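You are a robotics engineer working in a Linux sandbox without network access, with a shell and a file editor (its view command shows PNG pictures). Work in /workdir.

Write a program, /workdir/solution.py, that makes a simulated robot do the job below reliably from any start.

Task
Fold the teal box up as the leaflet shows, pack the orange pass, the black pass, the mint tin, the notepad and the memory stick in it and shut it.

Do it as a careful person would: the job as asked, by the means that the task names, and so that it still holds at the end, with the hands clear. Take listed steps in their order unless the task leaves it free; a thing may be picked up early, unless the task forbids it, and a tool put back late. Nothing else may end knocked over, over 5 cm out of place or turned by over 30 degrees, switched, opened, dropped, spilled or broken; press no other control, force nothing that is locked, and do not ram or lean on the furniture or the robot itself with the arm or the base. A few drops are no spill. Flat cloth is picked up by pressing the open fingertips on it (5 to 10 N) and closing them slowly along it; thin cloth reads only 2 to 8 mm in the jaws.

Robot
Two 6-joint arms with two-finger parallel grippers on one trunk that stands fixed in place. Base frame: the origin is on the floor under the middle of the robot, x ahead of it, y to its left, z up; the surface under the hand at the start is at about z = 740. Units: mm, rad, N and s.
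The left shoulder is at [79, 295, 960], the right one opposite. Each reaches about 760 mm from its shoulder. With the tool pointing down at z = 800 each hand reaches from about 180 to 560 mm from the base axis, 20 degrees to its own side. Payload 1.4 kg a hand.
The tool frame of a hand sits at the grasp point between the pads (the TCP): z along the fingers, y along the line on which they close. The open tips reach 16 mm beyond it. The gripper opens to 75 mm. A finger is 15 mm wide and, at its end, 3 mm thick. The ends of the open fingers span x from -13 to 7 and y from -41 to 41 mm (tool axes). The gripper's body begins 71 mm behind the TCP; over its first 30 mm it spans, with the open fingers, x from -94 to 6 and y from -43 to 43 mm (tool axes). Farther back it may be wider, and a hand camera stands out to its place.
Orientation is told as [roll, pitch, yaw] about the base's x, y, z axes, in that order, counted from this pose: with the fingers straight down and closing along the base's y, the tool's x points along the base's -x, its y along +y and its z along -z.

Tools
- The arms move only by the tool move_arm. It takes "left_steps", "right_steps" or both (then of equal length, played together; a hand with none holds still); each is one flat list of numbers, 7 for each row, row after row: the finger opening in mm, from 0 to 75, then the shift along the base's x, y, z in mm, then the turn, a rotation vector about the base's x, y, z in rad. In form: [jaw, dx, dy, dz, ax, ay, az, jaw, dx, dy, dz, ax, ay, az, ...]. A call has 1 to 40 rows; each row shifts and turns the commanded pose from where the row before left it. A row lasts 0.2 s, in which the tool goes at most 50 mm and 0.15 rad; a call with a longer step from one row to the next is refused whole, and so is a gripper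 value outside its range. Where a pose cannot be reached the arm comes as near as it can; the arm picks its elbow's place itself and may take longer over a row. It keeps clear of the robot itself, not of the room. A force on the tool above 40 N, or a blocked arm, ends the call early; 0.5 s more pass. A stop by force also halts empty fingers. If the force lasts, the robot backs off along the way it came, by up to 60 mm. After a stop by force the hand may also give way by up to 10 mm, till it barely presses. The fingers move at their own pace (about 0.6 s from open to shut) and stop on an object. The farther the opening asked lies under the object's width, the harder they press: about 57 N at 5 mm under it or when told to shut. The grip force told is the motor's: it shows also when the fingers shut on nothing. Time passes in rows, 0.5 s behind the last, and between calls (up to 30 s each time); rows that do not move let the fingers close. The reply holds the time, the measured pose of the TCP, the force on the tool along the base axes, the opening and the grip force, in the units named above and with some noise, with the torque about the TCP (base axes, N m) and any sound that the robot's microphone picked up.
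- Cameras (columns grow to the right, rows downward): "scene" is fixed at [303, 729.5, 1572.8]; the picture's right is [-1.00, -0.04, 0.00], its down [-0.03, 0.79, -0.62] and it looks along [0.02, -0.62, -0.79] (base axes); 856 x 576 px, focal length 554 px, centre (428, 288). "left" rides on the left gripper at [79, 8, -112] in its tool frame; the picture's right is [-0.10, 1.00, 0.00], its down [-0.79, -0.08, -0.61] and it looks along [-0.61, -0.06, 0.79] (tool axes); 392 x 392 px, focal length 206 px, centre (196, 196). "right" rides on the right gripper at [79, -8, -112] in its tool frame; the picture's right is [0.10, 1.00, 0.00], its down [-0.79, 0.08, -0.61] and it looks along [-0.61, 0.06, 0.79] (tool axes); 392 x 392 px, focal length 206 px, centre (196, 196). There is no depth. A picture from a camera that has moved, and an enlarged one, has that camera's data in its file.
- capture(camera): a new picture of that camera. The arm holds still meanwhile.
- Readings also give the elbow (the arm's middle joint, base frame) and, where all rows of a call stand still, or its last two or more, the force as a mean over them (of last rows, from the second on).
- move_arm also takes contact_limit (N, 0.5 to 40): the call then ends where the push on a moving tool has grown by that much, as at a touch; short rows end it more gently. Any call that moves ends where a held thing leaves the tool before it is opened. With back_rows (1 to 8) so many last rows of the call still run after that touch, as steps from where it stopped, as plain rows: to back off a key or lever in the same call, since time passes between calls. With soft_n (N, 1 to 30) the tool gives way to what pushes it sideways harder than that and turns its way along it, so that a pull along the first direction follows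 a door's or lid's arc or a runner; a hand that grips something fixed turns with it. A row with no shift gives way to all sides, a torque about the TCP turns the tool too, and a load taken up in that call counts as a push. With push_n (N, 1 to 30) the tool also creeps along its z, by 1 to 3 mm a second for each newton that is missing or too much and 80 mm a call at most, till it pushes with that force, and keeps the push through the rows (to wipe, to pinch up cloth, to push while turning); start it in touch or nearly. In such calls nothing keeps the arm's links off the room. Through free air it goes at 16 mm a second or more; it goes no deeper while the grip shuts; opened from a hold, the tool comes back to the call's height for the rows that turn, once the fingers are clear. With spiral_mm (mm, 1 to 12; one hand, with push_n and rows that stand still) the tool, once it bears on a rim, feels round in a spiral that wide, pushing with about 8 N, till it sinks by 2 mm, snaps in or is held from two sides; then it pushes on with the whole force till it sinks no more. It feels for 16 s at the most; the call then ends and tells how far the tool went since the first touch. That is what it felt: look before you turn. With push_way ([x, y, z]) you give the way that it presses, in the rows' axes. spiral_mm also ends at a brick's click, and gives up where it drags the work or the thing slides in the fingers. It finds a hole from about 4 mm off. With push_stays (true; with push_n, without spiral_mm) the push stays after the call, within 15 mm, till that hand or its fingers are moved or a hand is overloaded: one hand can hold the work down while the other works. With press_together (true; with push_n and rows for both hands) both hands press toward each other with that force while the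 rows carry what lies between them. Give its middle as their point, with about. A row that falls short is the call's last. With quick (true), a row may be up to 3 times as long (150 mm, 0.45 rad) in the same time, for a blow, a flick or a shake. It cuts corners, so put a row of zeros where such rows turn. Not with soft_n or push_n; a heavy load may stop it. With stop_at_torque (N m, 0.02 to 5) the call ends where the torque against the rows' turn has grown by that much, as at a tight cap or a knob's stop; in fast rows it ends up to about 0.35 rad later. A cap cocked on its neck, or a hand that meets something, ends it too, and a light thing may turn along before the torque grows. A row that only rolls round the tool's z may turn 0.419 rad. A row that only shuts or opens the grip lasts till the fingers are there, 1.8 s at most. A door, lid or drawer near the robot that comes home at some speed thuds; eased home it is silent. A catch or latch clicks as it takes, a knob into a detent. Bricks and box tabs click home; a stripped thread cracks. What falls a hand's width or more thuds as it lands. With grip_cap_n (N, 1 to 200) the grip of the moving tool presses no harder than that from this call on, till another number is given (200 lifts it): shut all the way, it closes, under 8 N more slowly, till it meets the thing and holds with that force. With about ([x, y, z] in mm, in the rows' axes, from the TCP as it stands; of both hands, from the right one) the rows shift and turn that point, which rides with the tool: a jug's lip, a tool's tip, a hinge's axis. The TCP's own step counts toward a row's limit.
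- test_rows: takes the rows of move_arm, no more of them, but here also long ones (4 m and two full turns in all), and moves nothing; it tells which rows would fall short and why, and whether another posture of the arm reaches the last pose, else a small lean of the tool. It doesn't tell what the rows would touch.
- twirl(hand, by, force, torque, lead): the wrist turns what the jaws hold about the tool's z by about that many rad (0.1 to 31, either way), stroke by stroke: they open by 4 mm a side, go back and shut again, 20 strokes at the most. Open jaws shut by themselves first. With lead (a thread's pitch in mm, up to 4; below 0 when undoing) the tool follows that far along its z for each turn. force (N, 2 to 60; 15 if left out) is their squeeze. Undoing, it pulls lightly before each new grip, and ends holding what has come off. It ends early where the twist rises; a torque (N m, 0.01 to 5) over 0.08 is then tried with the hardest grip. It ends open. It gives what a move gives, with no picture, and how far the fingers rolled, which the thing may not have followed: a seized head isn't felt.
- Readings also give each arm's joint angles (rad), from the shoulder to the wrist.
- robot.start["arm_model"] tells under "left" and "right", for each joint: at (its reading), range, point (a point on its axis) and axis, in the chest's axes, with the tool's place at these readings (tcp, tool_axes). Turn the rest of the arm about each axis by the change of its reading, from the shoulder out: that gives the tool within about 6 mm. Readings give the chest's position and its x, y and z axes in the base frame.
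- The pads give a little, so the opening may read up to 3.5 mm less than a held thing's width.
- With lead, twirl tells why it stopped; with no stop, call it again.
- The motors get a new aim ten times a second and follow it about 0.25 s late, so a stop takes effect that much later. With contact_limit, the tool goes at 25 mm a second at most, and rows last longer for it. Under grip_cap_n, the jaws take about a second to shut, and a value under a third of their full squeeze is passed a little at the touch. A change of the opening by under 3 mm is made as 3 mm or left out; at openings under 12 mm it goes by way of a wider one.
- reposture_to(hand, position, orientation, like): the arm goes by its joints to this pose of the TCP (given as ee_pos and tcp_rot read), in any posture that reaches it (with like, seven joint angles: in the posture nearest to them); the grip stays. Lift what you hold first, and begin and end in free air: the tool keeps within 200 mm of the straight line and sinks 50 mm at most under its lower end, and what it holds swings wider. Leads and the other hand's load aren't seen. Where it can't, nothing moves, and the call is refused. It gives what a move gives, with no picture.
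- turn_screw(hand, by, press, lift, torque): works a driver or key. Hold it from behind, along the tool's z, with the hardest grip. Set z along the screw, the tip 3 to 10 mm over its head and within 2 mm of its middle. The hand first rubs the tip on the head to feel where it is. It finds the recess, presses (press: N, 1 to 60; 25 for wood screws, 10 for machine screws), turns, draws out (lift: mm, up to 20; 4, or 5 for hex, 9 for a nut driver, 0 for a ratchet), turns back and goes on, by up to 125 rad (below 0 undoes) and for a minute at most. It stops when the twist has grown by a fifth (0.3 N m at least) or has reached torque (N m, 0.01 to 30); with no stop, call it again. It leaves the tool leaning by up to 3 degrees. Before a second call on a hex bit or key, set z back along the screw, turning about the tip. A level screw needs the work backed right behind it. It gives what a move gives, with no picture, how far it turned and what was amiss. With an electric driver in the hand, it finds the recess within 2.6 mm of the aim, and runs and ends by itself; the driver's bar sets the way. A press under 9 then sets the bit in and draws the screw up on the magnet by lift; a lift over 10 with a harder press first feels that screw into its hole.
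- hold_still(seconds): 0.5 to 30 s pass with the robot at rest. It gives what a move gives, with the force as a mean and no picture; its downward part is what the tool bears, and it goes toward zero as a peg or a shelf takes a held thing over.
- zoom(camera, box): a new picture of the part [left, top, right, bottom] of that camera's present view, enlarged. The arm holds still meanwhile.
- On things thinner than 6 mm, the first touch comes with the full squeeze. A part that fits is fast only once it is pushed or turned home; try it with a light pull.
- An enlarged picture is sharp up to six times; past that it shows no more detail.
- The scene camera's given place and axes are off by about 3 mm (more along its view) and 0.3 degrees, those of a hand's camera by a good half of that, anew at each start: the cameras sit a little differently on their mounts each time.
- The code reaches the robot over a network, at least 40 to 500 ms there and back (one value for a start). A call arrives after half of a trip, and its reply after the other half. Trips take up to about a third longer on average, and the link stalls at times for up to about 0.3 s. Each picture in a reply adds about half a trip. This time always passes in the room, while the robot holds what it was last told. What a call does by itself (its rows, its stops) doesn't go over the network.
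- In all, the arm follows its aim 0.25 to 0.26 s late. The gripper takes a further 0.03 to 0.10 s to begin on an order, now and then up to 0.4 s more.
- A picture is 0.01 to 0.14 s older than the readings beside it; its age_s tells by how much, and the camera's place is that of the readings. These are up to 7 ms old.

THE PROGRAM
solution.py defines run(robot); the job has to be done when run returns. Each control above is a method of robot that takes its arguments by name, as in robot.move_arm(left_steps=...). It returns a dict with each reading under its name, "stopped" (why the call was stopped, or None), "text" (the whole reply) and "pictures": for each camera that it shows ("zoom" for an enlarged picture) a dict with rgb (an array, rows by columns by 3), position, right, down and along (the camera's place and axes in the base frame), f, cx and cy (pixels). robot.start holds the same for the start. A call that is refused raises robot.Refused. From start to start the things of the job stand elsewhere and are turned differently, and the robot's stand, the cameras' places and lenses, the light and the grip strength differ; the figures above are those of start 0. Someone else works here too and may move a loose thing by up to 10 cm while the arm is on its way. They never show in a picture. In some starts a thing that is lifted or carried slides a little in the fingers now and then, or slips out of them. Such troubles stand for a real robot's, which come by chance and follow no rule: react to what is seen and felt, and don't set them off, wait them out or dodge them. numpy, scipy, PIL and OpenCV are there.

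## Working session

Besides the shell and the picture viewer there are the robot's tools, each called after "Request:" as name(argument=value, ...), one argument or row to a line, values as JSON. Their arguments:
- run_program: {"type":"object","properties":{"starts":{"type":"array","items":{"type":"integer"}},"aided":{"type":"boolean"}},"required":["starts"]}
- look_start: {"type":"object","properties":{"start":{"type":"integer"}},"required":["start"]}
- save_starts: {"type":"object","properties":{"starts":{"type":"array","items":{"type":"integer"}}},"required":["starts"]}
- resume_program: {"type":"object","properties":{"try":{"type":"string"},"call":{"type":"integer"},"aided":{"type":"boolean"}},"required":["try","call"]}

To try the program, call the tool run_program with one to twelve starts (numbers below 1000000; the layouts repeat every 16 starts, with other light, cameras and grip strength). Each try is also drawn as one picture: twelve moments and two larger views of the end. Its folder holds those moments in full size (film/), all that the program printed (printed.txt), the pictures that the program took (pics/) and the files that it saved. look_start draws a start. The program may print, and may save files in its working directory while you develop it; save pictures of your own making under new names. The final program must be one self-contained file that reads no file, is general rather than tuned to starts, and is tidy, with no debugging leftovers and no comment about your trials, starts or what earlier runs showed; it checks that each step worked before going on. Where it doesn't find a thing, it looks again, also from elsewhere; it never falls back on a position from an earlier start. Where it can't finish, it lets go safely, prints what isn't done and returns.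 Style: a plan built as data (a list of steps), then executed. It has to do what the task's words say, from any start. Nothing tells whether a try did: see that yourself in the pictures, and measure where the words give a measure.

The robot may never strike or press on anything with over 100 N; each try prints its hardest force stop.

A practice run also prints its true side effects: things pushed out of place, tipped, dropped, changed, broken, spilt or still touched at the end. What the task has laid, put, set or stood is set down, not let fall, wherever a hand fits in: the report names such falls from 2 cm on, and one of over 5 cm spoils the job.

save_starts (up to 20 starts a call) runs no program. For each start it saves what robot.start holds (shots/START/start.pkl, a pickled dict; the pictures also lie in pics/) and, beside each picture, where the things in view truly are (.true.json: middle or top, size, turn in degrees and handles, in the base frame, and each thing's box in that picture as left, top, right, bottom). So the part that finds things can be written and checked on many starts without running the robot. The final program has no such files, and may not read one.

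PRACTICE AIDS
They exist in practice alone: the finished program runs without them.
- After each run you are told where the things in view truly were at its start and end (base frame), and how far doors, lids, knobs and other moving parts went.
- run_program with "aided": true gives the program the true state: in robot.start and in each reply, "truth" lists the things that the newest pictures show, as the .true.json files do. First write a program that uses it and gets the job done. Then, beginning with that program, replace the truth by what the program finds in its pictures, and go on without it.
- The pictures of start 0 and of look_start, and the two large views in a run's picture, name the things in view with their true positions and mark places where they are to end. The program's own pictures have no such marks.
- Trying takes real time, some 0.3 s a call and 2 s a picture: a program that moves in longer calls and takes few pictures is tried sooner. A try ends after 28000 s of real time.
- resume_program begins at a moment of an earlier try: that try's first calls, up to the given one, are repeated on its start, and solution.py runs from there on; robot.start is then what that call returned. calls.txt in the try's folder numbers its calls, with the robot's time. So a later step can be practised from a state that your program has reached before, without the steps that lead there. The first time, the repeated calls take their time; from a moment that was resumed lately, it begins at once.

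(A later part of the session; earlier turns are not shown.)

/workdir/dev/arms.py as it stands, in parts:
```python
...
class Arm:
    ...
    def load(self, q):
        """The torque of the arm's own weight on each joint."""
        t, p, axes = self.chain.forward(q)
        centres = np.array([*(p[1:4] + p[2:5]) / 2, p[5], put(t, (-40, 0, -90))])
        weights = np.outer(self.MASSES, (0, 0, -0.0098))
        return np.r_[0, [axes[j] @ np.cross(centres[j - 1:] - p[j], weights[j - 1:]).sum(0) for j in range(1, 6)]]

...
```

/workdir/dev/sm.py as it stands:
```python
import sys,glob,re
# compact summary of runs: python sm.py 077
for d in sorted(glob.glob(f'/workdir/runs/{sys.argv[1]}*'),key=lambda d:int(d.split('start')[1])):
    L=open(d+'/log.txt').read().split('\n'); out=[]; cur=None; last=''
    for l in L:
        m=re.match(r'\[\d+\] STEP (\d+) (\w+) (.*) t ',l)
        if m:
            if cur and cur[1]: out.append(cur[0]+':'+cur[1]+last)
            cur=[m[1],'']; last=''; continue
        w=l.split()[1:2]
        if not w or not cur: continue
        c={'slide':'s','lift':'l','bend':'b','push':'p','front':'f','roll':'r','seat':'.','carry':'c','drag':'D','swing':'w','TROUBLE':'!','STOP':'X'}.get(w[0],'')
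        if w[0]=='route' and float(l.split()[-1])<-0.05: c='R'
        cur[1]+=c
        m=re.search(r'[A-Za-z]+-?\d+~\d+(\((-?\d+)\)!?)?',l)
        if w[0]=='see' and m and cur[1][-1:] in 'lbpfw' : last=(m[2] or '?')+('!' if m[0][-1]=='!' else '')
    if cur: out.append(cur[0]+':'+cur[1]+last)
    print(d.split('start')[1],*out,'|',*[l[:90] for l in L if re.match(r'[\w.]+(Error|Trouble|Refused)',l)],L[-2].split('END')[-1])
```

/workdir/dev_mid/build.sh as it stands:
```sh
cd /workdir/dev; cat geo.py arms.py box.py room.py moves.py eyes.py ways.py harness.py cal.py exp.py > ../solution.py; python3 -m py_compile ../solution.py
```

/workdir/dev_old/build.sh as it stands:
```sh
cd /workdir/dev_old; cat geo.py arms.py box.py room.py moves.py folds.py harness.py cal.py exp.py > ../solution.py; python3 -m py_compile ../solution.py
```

```bash
cd /workdir/dev; python sm.py 080
```

```text
17 4:c 5:slll58 6:p-44 7:ssll54 8:sp-44 9:sp-27 10:p94 11:sssp-22 12:p99 13:sllllll58 14:f42 15:r.. 16:lllb94 17:slllb90 18:lllb85 20:c 21:c 22:c 23:c 24:c 30:w? |  cpu 92 clock 1473.9
19 1:c 4:c 5:lll60 6:p-42 7:sll55 8:p-44 9:sp-20 10:sp92 11:sp-20 12:p100 13:sllll60 14:f41 15:r... 16:lllb94 17:slllb88 18:llllb78 19:s 20:c 21:c 22: | solmod.Trouble: the mint tin doesn't stay as it should  cpu 78 clock None
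21 5:sllll59 6:p-20 7:sssslsl52 8:p-43 9:csp-33 10:p94 11:sp-19 12:p100 13:slllll59 14:f44 15:sr.. 16:lllb94 17:sllllbb95 18:llb84 19:s 20:c 21:c 22:c 23:c 24:c 30:w181 |  cpu 102 clock 1552.3
22 1:DD 2:c 4:Dc 5:sllll60 6:p-25 7:slll58 8:p-41 9:p-20 10:p93 11:ssp-15 12:p103 13:llllll59 14:f42 15:sr. 16:lllb95 17:ssllllb88 18:lllb83! 20:c 21:c 22:c 23:c 24:c 30:w179 |  cpu 92 clock 1568.4
23 4:c 5:slll60 6:p-41 7:sslll56 8:p-43 9:sp-25 10:p93 11:sp-24 12:p98 13:lllll48 14:f45 15:r... 16:lllb95 17:sslllllb91 18:lllb86 19:s 20:c 21:c 22:c 23:c 24:c 30:w!RwRRwR93 | solmod.Trouble: the lid doesn't stay as it should  cpu 104 clock None
25 5:sllll58 6:p-43 7:sllll59 8:p-44 9:p-25 10:p94 11:sp-24 12:p101 13:slslllll61 14:f44 15:r......r.X!r.X!r.X! | solmod.Trouble: the front wall doesn't stay as it should  cpu 63 clock None
26 1:c 5:X!ll55 6:p-42 7:cssX!ll57 8:p-41 9:sp-21 10:p100 11:sp-21 12:p94 13:sllll50 14:f42 15:r.. 16:slllb94 17:slllb92 18:lllllb86 19:ss 20:c 21:c 22:c 23:c 24:c 26:c 30:wwRw!? | solmod.Trouble: the lid doesn't stay as it should  cpu 100 clock None
30 1:c 3:c 5:slll60 6:p-43 7:sll58 8:p-45 9:p-24 10:sp91 11:ssp-22 12:p91 13:lllllll52 14:f42 15:sr.. 16:lllb94 17:ssllllllb92 18:llb86! 19:s 20:c 21:c 22:c 23:c 24:c 30:w!172 |  cpu 102 clock 1736.4
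```

```bash
cd /workdir/dev; for s in 17 21 22 23 26 30; do echo == $s; sed -n '/STEP 30 /,/File/p' ../runs/080_start$s/log.txt | cut -c1-150 | head -32; done
```

```text
== 17
[716] STEP 30 Shut lid t 1412 cpu 90
[716]  settle [0.82] l(-90, 32, -18, 0) r(90, 0, 0) 
[721]  see lrs 440/537 377,-48,-11 e2,0,0 l1,3,0 r0,-2,1
[725]   swing [382.0, -46.0] t0 Lid58 Lw90 Rw94 Fl85 T86 [ 3. -2. -1.]
[727]   71 [382.0, -46.0] t0 Lid73 Lw90 Rw94 Fl85 T86 [ 3. -2.  2.]
[729]   tuck [382.0, -45.0] t0 Lid81 Lw90 Rw94 Fl101 T86 [ 2. -4.  3.] [1. 0. 1.]
[730]   tuck [382.0, -44.0] t0 Lid85 Lw90 Fl97 T86 [ 2. -5.  3.] [2. 1. 2.]
[732]   86 [382.0, -44.0] t0 Lid90 Lw90 Fl90 T86 [ 3. -4.  4.]
[734]   91 [382.0, -44.0] t0 Lid92 Lw90 Fl89 T86 [ 1. -2. -2.]
[738]  see lrs 297/366 378,-45,-11 e2,2,0 l0,-1,0 r-1,-2,0 B177~0 B92~1 Lid85~1(88)
[740] END cpu 92 clock 1473.9
== 21
[752] STEP 30 Shut lid t 1487 cpu 98
[752]  settle [0.92] l(-90, 32, 0, 40) r(90, 0, 0) 
[757]  see lrs 507/653 402,-8,-2 e2,0,0 l0,3,0 r-1,-2,0
[761]   swing [402.0, -16.0] t0 Lid60 Lw89 Fl84 T85 [1. 1. 1.]
[763]   71 [402.0, -16.0] t0 Lid72 Lw89 Fl84 T85 [ 1. -2.  2.]
[765]   tuck [402.0, -10.0] t0 Lid82 Lw89 Fl97 T85 [ 2. -2.  3.] [ 3. -2.  2.]
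[766]   tuck [402.0, -10.0] t0 Lid86 Lw89 Fl94 T85 [ 2. -2.  3.] [ 4. -1.  1.]
[768]   86 [402.0, -10.0] t0 Lid90 Lw89 Fl89 T85 [ 2. -3.  2.]
[770]   91 [402.0, -10.0] t0 Lid93 Lw89 Fl87 T84 [ 2. -1. -1.]
[774]  see lrs 238/309 403,-1,-1 e2,3,0 l-3,1,2 r0,-3,1 B181~1 B90~1 Lid91~1(93)
[776]  see lrsl 334/427 402,-2,-1 e2,1,0 l-3,1,2 r-1,-4,1 l1,1,2 B181~1(181) B90~1(88) Lid91~1(93)
[778] END cpu 102 clock 1552.3
== 22
[778] STEP 30 Shut lid t 1505 cpu 88
[778]  settle [0.82] l(-90, 32, -18, 0) r(90, 0, 0) 
[783]  see lrs 378/560 396,-19,-20 e2,-1,0 l1,1,0 r-2,-3,1 Lid12~1(-2)! Fl109~2(83)!
[787]   swing [392.0, -17.0] t0 B90 Lid58 Lw89 Rw95 Fl83 T80 [ 2. -0. -1.]
[789]   71 [392.0, -17.0] t0 B90 Lid71 Lw89 Rw95 Fl83 T80 [ 2. -1. -1.]
[791]   tuck [392.0, -17.0] t0 B88 Lid80 Lw88 Rw95 Fl101 T80 [ 1. -3.  1.] [1. 1. 1.]
[792]   tuck [392.0, -16.0] t0 B88 Lid83 Lw88 Rw95 Fl99 T80 [ 0. -4.  0.] [3. 0. 1.]
[794]   86 [392.0, -16.0] t0 Lid88 Lw88 Rw95 Fl91 T80 [ 1. -2.  1.]
[796]   91 [392.0, -16.0] t0 Lid92 Lw88 Rw95 Fl88 T80 [1. 1. 0.]
[800]  see lrs 217/272 396,-17,-20 e2,2,0 l0,0,0 r-2,-2,0 B183~5 B90~1 Lid93~5(91)
[803]  see lrsr 302/370 396,-17,-20 e1,0,0 l0,0,0 r-2,-2,0 r-1,0,1 B181~1(179) B90~1(88) Lid92~1(91)
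[804] END cpu 92 clock 1568.4
== 23
[739] STEP 30 Shut lid t 1575 cpu 84
[739]  settle [1.0] l(-90, 32, 0, 0) r(90, 0, 0) 
[744]  see lrs 434/620 359,-93,-10 e2,-2,0 l-1,3,0 r-1,-4,1 Lid19~1(-2)!
[748]   swing [356.0, -93.0] t0 Lid59 Lw91 Rw94 Fl86 T80 [-1.  2.  0.]
[750]   71 [356.0, -93.0] t0 Lid72 Lw91 Rw94 Fl86 T80 [-1.  2.  2.]
[752]   tuck [356.0, -92.0] t0 Lid81 Lw91 Rw94 Fl100 T80 [-0. -0.  3.] [1. 1. 3.]
[753]   tuck [356.0, -91.0] t0 Lid85 Lw91 Rw94 Fl99 T80 [-0. -1.  2.] [2. 0. 2.]
[755]   86 [356.0, -91.0] t0 Lid89 Lw91 Rw94 Fl91 T80 [-0.  0.  2.]
[757]   91 [356.0, -91.0] t0 Lid92 Lw91 Rw94 Fl88 T80 [0. 2. 1.]
[761]  see lrs 274/324 358,-91,-10 e1,2,0 l2,-1,-1 r-1,-1,0 B174~0 B91~1 Lid83~1(86)
[764]  see lrsr 274/380 358,-91,-10 e14,-125,-23 l2,-1,-1 r-1,-1,0 r0,0,0 B174~0 B91~1 Lid83~1(72)!
[767]  see lrsrl 271/496 358,-91,-10 e49,-8,-17 l2,-1,-1 r0,-2,0 r0,0,0 l-1,0,-1 B174~0(121)! B91~1(59)! Lid83~1(61)!
[767]  settle [-1.0] 
[767] TROUBLE the arms have no room
[775]  see ls 106/137 290,-128,0 e5,-1,0 l3,1,2 B121~1(120) B59~1(59) Lid62~1(61) Fl92~2(86)
[775]  settle [0.91] l(-90, 32, 0, 0) r(90, 0, 45) 
[775] route -0.25
[780]  see lrs 172/274 287,-127,1 e2,0,1 l3,0,-5 r1,0,0 Fl92~3(86)
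[780]  settle [0.91] l(-90, 32, 0, 0) r(90, 0, 45) 
[785]   swing [283.0, -140.0] t27 Lid60 Lw88 Rw94 Fl86 T94 [ -0.  31. -76.]
[787]   71 [283.0, -149.0] t36 Lid58 Lw85 Rw94 Fl86 T93 [  -3.   57. -100.]
[789]   tuck [283.0, -149.0] t37 Lid57 Lw85 Rw94 Fl94 T93 [  -3.   60. -106.] [ 3. -1.  1.]
[790]   tuck [283.0, -150.0] t38 Lid56 Lw86 Rw94 Fl88 T93 [  -3.   64. -110.] [ 4. -2.  2.]
[792]   86 [283.0, -150.0] t38 Lid56 Lw90 Rw96 Fl69 T93 [  -4.   68. -113.]
[796]  see lrs 211/330 286,-153,3 e3,0,0 l3,1,-3 r1,-1,1 B111~0 B53~1 Lid58~1(57) Fl75~1(69)
[799]  see lrsr 249/533 286,-153,2 e4,0,0 l4,1,1 r2,-1,0 r1,1,2 B109~1(91)! B53~1(42)! Lid56~1(48) Lw81~1(90)! Fl92~3(70)!
[799] route -0.49
[802]  see lrsrl 265/593 286,-152,2 e8,3,1 l5,1,-1 r0,-2,2 r0,2,2 l4,-5,0 B101~1(114)! B53~1(37)! Lid48~1(77)! Lb90~2(102)! Lw83~1(92)! Rw89~1(95) Fl8
[802] route -0.49
[805]  see lrsrlr 291/699 285,-152,2 e5,4,4 l5,1,-1 r0,-2,2 r1,2,2 l4,-5,0 r2,1,2 B101~1(92)! B53~1(37)! Lid48~1(55) Lw83~2(91)! Rw90~2(95) Fl86~1(74)
[808]  see lrsrlrl 334/883 286,-152,2 e4,2,4 l4,1,1 r0,-2,2 r1,2,2 l4,-5,0 r2,1,2 l-2,-1,0 B101~1(93) B54~1(38)! Lid47~1(55) Lw81~1(91)! Rw90~2(95) Fl
[808]  settle [0.91] l(-90, 32, 0, 0) r(90, 0, 45) 
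== 26
[749] STEP 30 Shut lid t 1469 cpu 90
[749]  settle [1.0] r(90, 32, 0, 0) l(-90, 0, 0) 
[754]  see lrs 453/567 363,95,-172 e2,0,0 l0,1,1 r0,-3,0
[758]   swing [363.0, 91.0] t0 B91 Lid62 Lw92 Rw91 Fl86 T81 [-1.  2.  6.]
[760]   71 [363.0, 92.0] t0 B91 Lid74 Lw92 Rw91 Fl86 T81 [-1.  4.  5.]
[762]   tuck [363.0, 92.0] t0 B86 Lid79 Lw92 Rw91 Fl80 T81 [-2.  9. -4.] [ 1. -3. -8.]
[763]   tuck [363.0, 92.0] t0 B86 Lid79 Lw92 Rw91 Fl80 T81 [ -2.  10. -12.] [  1.  -2. -14.]
[765]   86 [365.0, 104.0] t0 Lid84 Lw92 Rw91 Fl55 T81 [-4. -5. -7.]
[767]   91 [365.0, 104.0] t0 Lid88 Lw92 Rw91 Fl11 T81 [ -4.  -7. -10.]
[771]  see lrs 217/363 364,106,-171 e1,-1,0 l1,1,0 r1,-1,0 B124~0 B68~1 Lid55~1(57) Fl92~3(37)!
[771]  settle [1.0] r(90, 32, 0, 0) l(-90, 0, 0) 
[776]  see lrs 129/342 369,78,-171 e5,-29,0 l1,0,1 r0,0,0 Lid54~2(77)! Fl91~2(107)!
[778]  see lrsl 289/551 365,106,-171 e1,-1,0 l1,0,0 r0,1,0 l-1,-1,3 B64~1(21)! Lid56~2(77)! Fl93~3(107)!
[782]  see lrs 166/350 365,106,-171 e1,-1,0 l0,0,0 r0,0,0 Lid57~2(77)! Fl93~3(107)!
[785]  see lrsl 245/470 365,106,-171 e0,5,-2 l0,0,0 r0,0,0 l-1,0,1 Lid57~2(77)! Fl93~3(107)!
[790]  see lrs 187/364 363,114,-170 e1,-2,0 l0,-1,1 r1,2,1 Lid61~2(68) Fl93~3(50)!
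[790]  settle [1.0] r(90, 32, 0, 0) l(-90, 0, 0) 
[795]   swing [366.0, 123.0] t2 Lid65 Lw92 Rw90 Fl50 T85 [-13.  50. -43.]
[797]   71 [343.0, 229.0] t0 B52 Lid65 Lw91 Rw90 Fl50 T86 [-3.  1. -4.]
[799]   tuck [342.0, 237.0] t0 B52 Lid66 Lw91 Rw90 Fl50 [-4.  2. -4.] [ 2.  3. -0.]
[800]   tuck [341.0, 243.0] t0 B51 Lid66 Lw91 Rw90 Fl50 [-4.  3. -4.] [ 2.  4. -0.]
[802]   86 [338.0, 256.0] t0 B42 Lid74 Lw91 Fl50 T86 [-2.  5.  2.]
[804]   91 [335.0, 268.0] t0 B31 Lid52 T86 [11. 26. 46.]
[808]  see lrs 184/246 333,277,-169 e0,1,0 l0,0,-1 r3,-1,-1 B89~0 B38~1 Lid52~2(52) Fl89~3(49)!
[808]  settle [0.35] r(90, 40, 18, 0) l(-90, 0, 0) 
[808] route -0.19
[813]  see lrs 199/401 335,274,-169 e1,-2,0 l1,0,0 r-1,4,0 Lw96~3(91) Fl83~2(49)!
[815]  see lrsl 299/543 336,275,-169 e2,-1,0 l1,1,0 r-1,5,0 l-1,-2,2 B35~1(22)! Fl83~2(49)!
[819]  see lrs 206/405 335,275,-169 e1,-1,0 l2,0,0 r0,3,0 Lid58~2(50) Lw103~2(91)! Fl80~2(49)!
[822]   swing [334.0, 286.0] t30 Lid67 Lw91 Rw90 Fl49 T91 [   4.  -38. -100.]
[824]   71 [334.0, 292.0] t36 Lid66 Lw94 Rw93 Fl49 T90 [   7.  -53. -123.]
[826]   tuck [333.0, 299.0] t44 B55 Lid67 Lw102 Rw97 Fl48 T90 [  -2.  -51. -120.] [ 3.  7. -1.]
== 30
[769] STEP 30 Shut lid t 1656 cpu 97
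[769]  settle [0.82] l(-90, 32, -18, 0) r(90, 0, 0) 
[774]  see lrs 321/510 345,-21,-12 e5,0,1 l1,2,-1 r0,-3,1 Lid4~1(-2)
[774]  settle [0.82] l(-90, 32, -18, 0) r(90, 0, 0) 
[780]   swing [343.0, -24.0] t0 Lid60 Lw91 Rw94 Fl86 T79 [-1.  2.  2.]
[782]   71 [343.0, -24.0] t0 Lid73 Lw91 Rw94 Fl86 T79 [-1.  1.  3.]
[784]   tuck [343.0, -23.0] t0 Lid82 Lw91 Rw94 Fl106 T79 [-1.  0.  2.] [1. 0. 3.]
[785]   tuck [343.0, -23.0] t0 Lid85 Lw91 Rw94 Fl102 T79 [-1.  0.  2.] [2. 1. 3.]
[787]   86 [343.0, -23.0] t0 Lid90 Lw91 Fl90 T79 [-1.  1.  2.]
[789]   91 [343.0, -23.0] t0 Lid92 Lw91 Fl89 T79 [-2.  4. -1.]
[793]  see lrs 199/254 345,-20,-13 e4,2,0 l3,0,-1 r0,-3,0 B174~0 B92~1 Lid82~1(85)
[795]  see lrsl 295/369 344,-20,-13 e3,0,0 l2,0,-2 r0,-3,0 l2,1,1 B174~0(172) B92~1(87) Lid82~1(85)
[795]  settle [-1.0] 
[795] TROUBLE the arms have no room
[804]  see lrs 279/384 342,-20,-13 e1,0,0 l0,1,-1 r-1,-1,-2 B176~0(172) B98~1(87)! Lid78~0(85)
[806] END cpu 102 clock 1736.4
```

```bash
cd /workdir/dev
sed -n '/STEP 15 /,/File/p' ../runs/080_start25/log.txt | cut -c1-130 | head -28; for s in 17 19 21 22 23 26 30; do echo == $s; sed -n '/STEP 15 /,/STEP 16/p' ../runs/080_start$s/log.txt | grep -E "roll|swung|pinch|seat" | cut -c7-90 | tr '\n' ';'; echo; done; grep -B4 STOP ../runs/080_start26/log.txt | cut -c1-120
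```

```text
[405] STEP 15 RollIn front wall t 877 cpu 56
[405]  settle [0.9] r(90,) l(25, 55, 45, 34, 315) 
[410]  see lrs 327/461 370,-76,-1 e0,2,0 l0,1,0 r-1,1,1
[413]   roll 36.5 90.0 97.7 47.9 [ 1. -1. -6.]
[414]   swung 17.5 90.6 71.8 98.9 [  0.  -4. -12.]
[415]   pinch 8.7 90.0 70.1 110.0 [  1.   1. -14.]
[419]   seat 18 9.6 10.3 4.9 89.8 69.6 108.6 
[420] LEFT 9 12
[424]   seat 24 8.7 8.4 59.7 90.0 69.8 110.3 
[426]   seat 28 9.700000000000001 9.9 8.2 89.9 69.6 108.8 
[428]   seat 30 9.200000000000001 9.9 7.8 89.9 69.5 109.0 
[430]   seat 32 8.700000000000001 9.9 7.1 89.9 69.5 109.2 
[432]   seat 32 8.200000000000001 8.4 42.3 90.0 70.2 109.9 
[438]  see lrs 210/270 371,-78,0 e1,2,0 l0,1,1 r1,-2,1 F49~1(52) T118~2(116) Lf79~3(88)!
[438]  settle [0.9] r(90,) l(25, 55, 45, 34, 315) 
[443]  see lrs 304/398 371,-78,0 e1,2,0 l1,1,0 r0,0,1 Lf79~3(88)!
[446]   roll 35.0 73.9 49.7 63.3 [  1.   4. -37.]
[447]   swung 6.5 70.5 52.6 62.5 [  2. -14. -38.]
[448]   pinch 6.8 68.5 63.5 51.9 [  1. -10. -41.]
[452]   seat 18 9.6 9.1 0.1 65.3 64.3 53.0 
[453] STOP stopped in row 3 (right hand): the force on the tool passed its limit at 40 N (the readings are from after the stop); t
[453] TROUBLE an arm was stopped (stopped in row 3 (right hand): the force on the tool passed its limit at 40 N (the readings are 
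[462]  see lrs 212/277 370,-83,-1 e1,1,0 l1,0,1 r0,-1,1 F52~1(52) T113~2(113) Lf79~3(88)!
[462]  settle [0.88] r(90,) l(25, 55, 45, 34, 315) 
[467]  see lrs 352/429 370,-83,-1 e1,1,0 l0,1,0 r0,-1,0 Lf79~3(88)!
[470]   roll 36.5 73.8 48.4 64.8 [  2.   4. -37.]
[471]   swung 6.1 70.5 51.1 64.3 [  3. -16. -38.]
[472]   pinch 6.5 68.4 61.4 54.4 [  2. -12. -41.]
== 17
  roll 37.0 90.5 93.3 52.5 [-2.  4. -7.];  swung 12.5 90.5 69.5 110.5 [ -2.   3. -15.];  pinch 8.8 90.1 68.2 111.8 [ -1.   5. -16.];  seat 18 9.6 10.0 8.4 89.9 69.4 109.2 ;  seat 24 9.0 9.5 5.5 89.8 86.5 94.0 heard: click, click;
== 19
  roll 36.8 90.3 98.1 47.2 [-1.  2. -6.];  swung 20.3 90.6 79.0 86.6 [ -1.  -3. -12.];  pinch 8.8 90.1 70.0 110.0 [ -1.   2. -14.];  seat 18 9.6 10.5 7.4 89.8 69.8 108.1 ;  seat 24 8.5 9.1 22.0 89.7 78.5 101.8 ;  seat 28 8.799999999999999 9.1 22.3 89.7 80.3 100.1 heard: click, click;
== 21
  roll 37.6 90.5 90.0 58.6 [-1.  1. -3.];  swung 13.0 90.5 70.0 110.0 [-2.  0. -9.];  pinch 8.8 90.0 70.0 110.1 [ -2.   3. -10.];  seat 18 9.6 10.1 6.7 89.9 69.4 109.3 ;  seat 24 8.9 9.4 4.7 89.6 85.8 94.6 heard: click, click;
== 22
  roll 36.0 90.5 98.1 47.8 [-0.  1. -7.];  swung 19.1 90.6 75.4 92.4 [ -1.  -3. -14.];  pinch 8.6 90.0 70.4 109.7 [  0.   2. -15.];  seat 18 9.6 9.4 5.9 89.7 80.3 100.1 heard: click, click;
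== 23
  roll 36.4 90.5 98.1 51.5 [-0.  1. -1.];  swung 12.9 90.5 69.6 110.4 [-1.  0. -8.];  pinch 8.8 90.0 69.3 110.7 [-1.  2. -9.];  seat 18 9.6 8.5 45.6 90.0 71.0 109.2 ;  seat 24 10.5 10.5 1.3 89.9 69.6 108.7 ;  seat 28 9.399999999999999 8.5 54.1 89.7 80.3 100.1 heard: click, click;
== 26
  roll 37.4 90.5 98.2 46.3 [ 1. -1. -5.];  swung 12.3 90.5 70.0 110.1 [ -0.  -1. -12.];  pinch 8.8 90.0 70.0 110.1 [  0.  -3. -13.];  seat 18 9.6 10.6 7.8 89.8 69.8 108.0 ;  seat 24 8.4 9.1 20.5 89.7 80.4 100.0 heard: click, click;
== 30
  roll 36.3 90.5 28.4 118.8 [ 3. -0. -7.];  swung 15.1 90.5 49.3 124.1 [  3.  -2. -14.];  pinch 8.6 90.5 57.7 121.4 [  3.   1. -15.];  seat 18 9.6 9.9 5.4 90.4 58.5 119.4 ;  seat 24 9.1 9.7 4.5 89.6 80.7 99.6 heard: click, click;
[72]  settle [0.99, 0.96] l(90, 0, 0) 
[76]  see ls 237/278 423,144,143 e0,0,0 l-1,0,1
[81]   stand 2.2 66 63.4 0.1 [-2. -0. -2.] [0.4, -0.6, 23.5]
[82]   stand 2.2 66 62.2 10.2 [-1. -1. -1.] [-2.2, 0.9, 24.4]
[83] STOP stopped in row 7 (left hand): the force on the tool passed its limit at 40 N (the readings are from after the 
--
[171]  settle [1.0, 0.63] l(-90, 0, 0) 
[175]  see ls 274/335 371,183,163 e1,0,0 l0,0,0
[180]   stand 3.0 66 62.6 0.0 [-2.  1. -3.] [-1.2, 0.9, 23.5]
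[181]   stand 3.0 66 61.8 11.6 [-2.  1. -2.] [1.5, -1.2, 23.3]
[182] STOP stopped in row 7 (left hand): the force on the tool passed its limit at 40 N (the readings are from after the
```

```bash
cd /workdir/dev; export OMP_NUM_THREADS=1; cat > /tmp/v.py <<'E'
import pickle,glob,numpy as np
for run in sorted(glob.glob('/workdir/runs/05[5-9]_*')+glob.glob('/workdir/runs/06[01]_*')+glob.glob('/workdir/runs/047_*')):
    try: C=pickle.load(open(run+'/calls.pkl','rb'))
    except: continue
    cap=None; out=[]; last=None
    for n,name,kw,r in C:
        if name!='move_arm' or 'right_steps' not in kw: continue
        cap=kw.get('grip_cap_n',cap)
        R=np.array(kw['right_steps']).reshape(-1,7)
        if 7<r['right_grip_width']<11:
            s=f"c{cap} j{R[-1,0]:.1f} w{r['right_grip_width']} G{r['right_grip_force']:.0f} F{r['right_contact_force'][2]:.0f}"+('CLICK' if 'click' in r['text'] else '')
            key=(cap,R[-1,0],round(r['right_grip_force']/6),'click' in r['text'])
            if key!=last: out.append(s)
            last=key
    print(run[-10:],' | '.join(out))
C=pickle.load(open('/workdir/runs/080_start25/calls.pkl','rb'))
for n,name,kw,r in C:
    if 414<=n<=433:
        R=np.array(kw.get('right_steps',[0]*7)).reshape(-1,7)
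        print(n,name,R[:,0].round(1).tolist(),r['right_grip_width'],r['right_grip_force'],r['right_contact_force'][2],r['stopped'])
E
python /tmp/v.py | cut -c1-420
```

```text
047_start0 cNone j6.5 w8.6 G26 F9 | cNone j6.5 w8.6 G27 F30CLICK | cNone j6.5 w9.0 G28 F34
055_start0 c20 j6.5 w8.6 G36 F5 | c14 j6.5 w8.6 G36 F6 | c10 j6.5 w8.6 G36 F6
056_start0 c17 j6.5 w9.0 G16 F1 | c17 j6.5 w9.0 G15 F5 | c17 j6.5 w9.0 G15 F11
057_start0 c36 j6.5 w8.6 G35 F6 | c14 j6.5 w8.6 G34 F6
058_start0 c16 j6.5 w8.6 G28 F1
059_start0 c30 j7.4 w9.0 G19 F16
060_start0 c30 j7.6 w9.0 G28 F14
061_start0 c30 j9.6 w9.4 G6 F-0 | c30 j9.6 w9.4 G7 F26CLICK | c30 j9.6 w9.4 G7 F28
414 move_arm [6.5, 6.5, 6.5, 6.5, 6.5, 6.5, 6.5, 6.5] 17.5 31.3 12.8 None
415 move_arm [6.5, 6.5, 6.5, 6.5] 8.7 25.3 10.5 None
416 move_arm [13.0, 13.0, 13.0] 12.9 0.0 0.9 None
417 move_arm [13.0, 13.0, 13.0, 13.0, 13.0] 12.9 0.0 1.0 None
418 move_arm [13.0, 9.6, 9.6, 9.6, 9.6, 9.6, 9.6] 10.3 4.1 3.4 None
419 move_arm [9.6, 9.6, 9.6, 9.6, 9.6, 9.6, 9.6] 10.3 4.9 17.7 None
420 move_arm [9.6, 9.6, 9.6, 9.6, 9.6, 9.6, 8.7, 8.7, 8.7, 8.7, 8.7, 8.7] 8.4 59.5 -0.5 stopped in row 9 (right hand): the held thing left the tool; the commanded pose is now the measured one
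421 reposture_to [0] 8.4 60.1 -0.4 None
422 reposture_to [0] 8.4 60.0 0.1 None
423 move_arm [8.7, 8.7, 8.7, 8.7, 8.7, 8.7, 8.7, 8.7, 8.7, 8.7, 8.7] 8.4 59.7 -1.1 None
424 move_arm [8.7, 8.7, 8.7, 8.7, 8.7, 8.7, 8.7, 8.7, 8.7] 8.4 59.7 22.9 None
425 move_arm [8.7, 8.7, 8.7, 8.7, 8.7, 8.7, 8.7, 8.7, 9.7, 9.7, 9.7, 9.7, 9.7, 9.7] 9.9 7.1 5.3 None
426 move_arm [9.7, 9.7, 9.7, 9.7, 9.7, 9.7, 9.7, 9.7, 9.7, 9.7, 9.7] 9.9 8.2 25.8 None
427 move_arm [9.7, 9.7, 9.7, 9.7, 9.7, 9.7, 9.7, 9.7, 9.7, 9.7, 9.2, 9.2, 9.2, 9.2, 9.2, 9.2] 9.9 7.5 2.8 None
428 move_arm [9.2, 9.2, 9.2, 9.2, 9.2, 9.2, 9.2, 9.2, 9.2, 9.2, 9.2] 9.9 7.8 27.2 None
429 move_arm [9.2, 9.2, 9.2, 9.2, 9.2, 9.2, 9.2, 9.2, 9.2, 9.2, 8.7, 8.7, 8.7, 8.7, 8.7, 8.7] 9.9 6.9 -1.0 None
430 move_arm [8.7, 8.7, 8.7, 8.7, 8.7, 8.7, 8.7, 8.7, 8.7, 8.7, 8.7, 8.7] 9.9 7.1 28.6 None
431 move_arm [8.7, 8.7, 8.7, 8.7, 8.7, 8.7, 8.7, 8.7, 8.7, 8.7, 8.7, 8.2, 8.2, 8.2, 8.2, 8.2, 8.2] 8.4 42.2 5.0 None
432 move_arm [8.2, 8.2, 8.2, 8.2, 8.2, 8.2, 8.2, 8.2, 8.2, 8.2, 8.2, 8.2] 8.4 42.3 30.3 None
433 move_arm [8.2, 8.2, 8.2, 8.2, 8.2, 8.2, 8.2, 8.2, 8.2, 8.2, 8.2] 8.4 41.5 -4.1 None
```

```bash
cd /workdir/dev; cat build.sh; wc -l *.py
```

```text
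cd /workdir/dev; cat geo.py arms.py box.py room.py moves.py eyes.py survey.py things.py look.py ways.py work.py harness.py exp.py > ../solution.py; python3 -m py_compile ../solution.py
   216 arms.py
    92 box.py
    14 calls.py
    41 dry.py
     8 ed.py
    12 exp.py
    44 exp_070_tuck.py
   214 eyes.py
   179 geo.py
   101 harness.py
    24 lay.py
    18 load.py
   171 look.py
    14 maps.py
   186 moves.py
    13 pics.py
     7 res.py
   125 room.py
     5 setmain.py
    18 sm.py
    93 survey.py
    13 t.py
    78 things.py
    17 tools.py
    52 vt.py
   176 ways.py
   647 work.py
  2578 total
```

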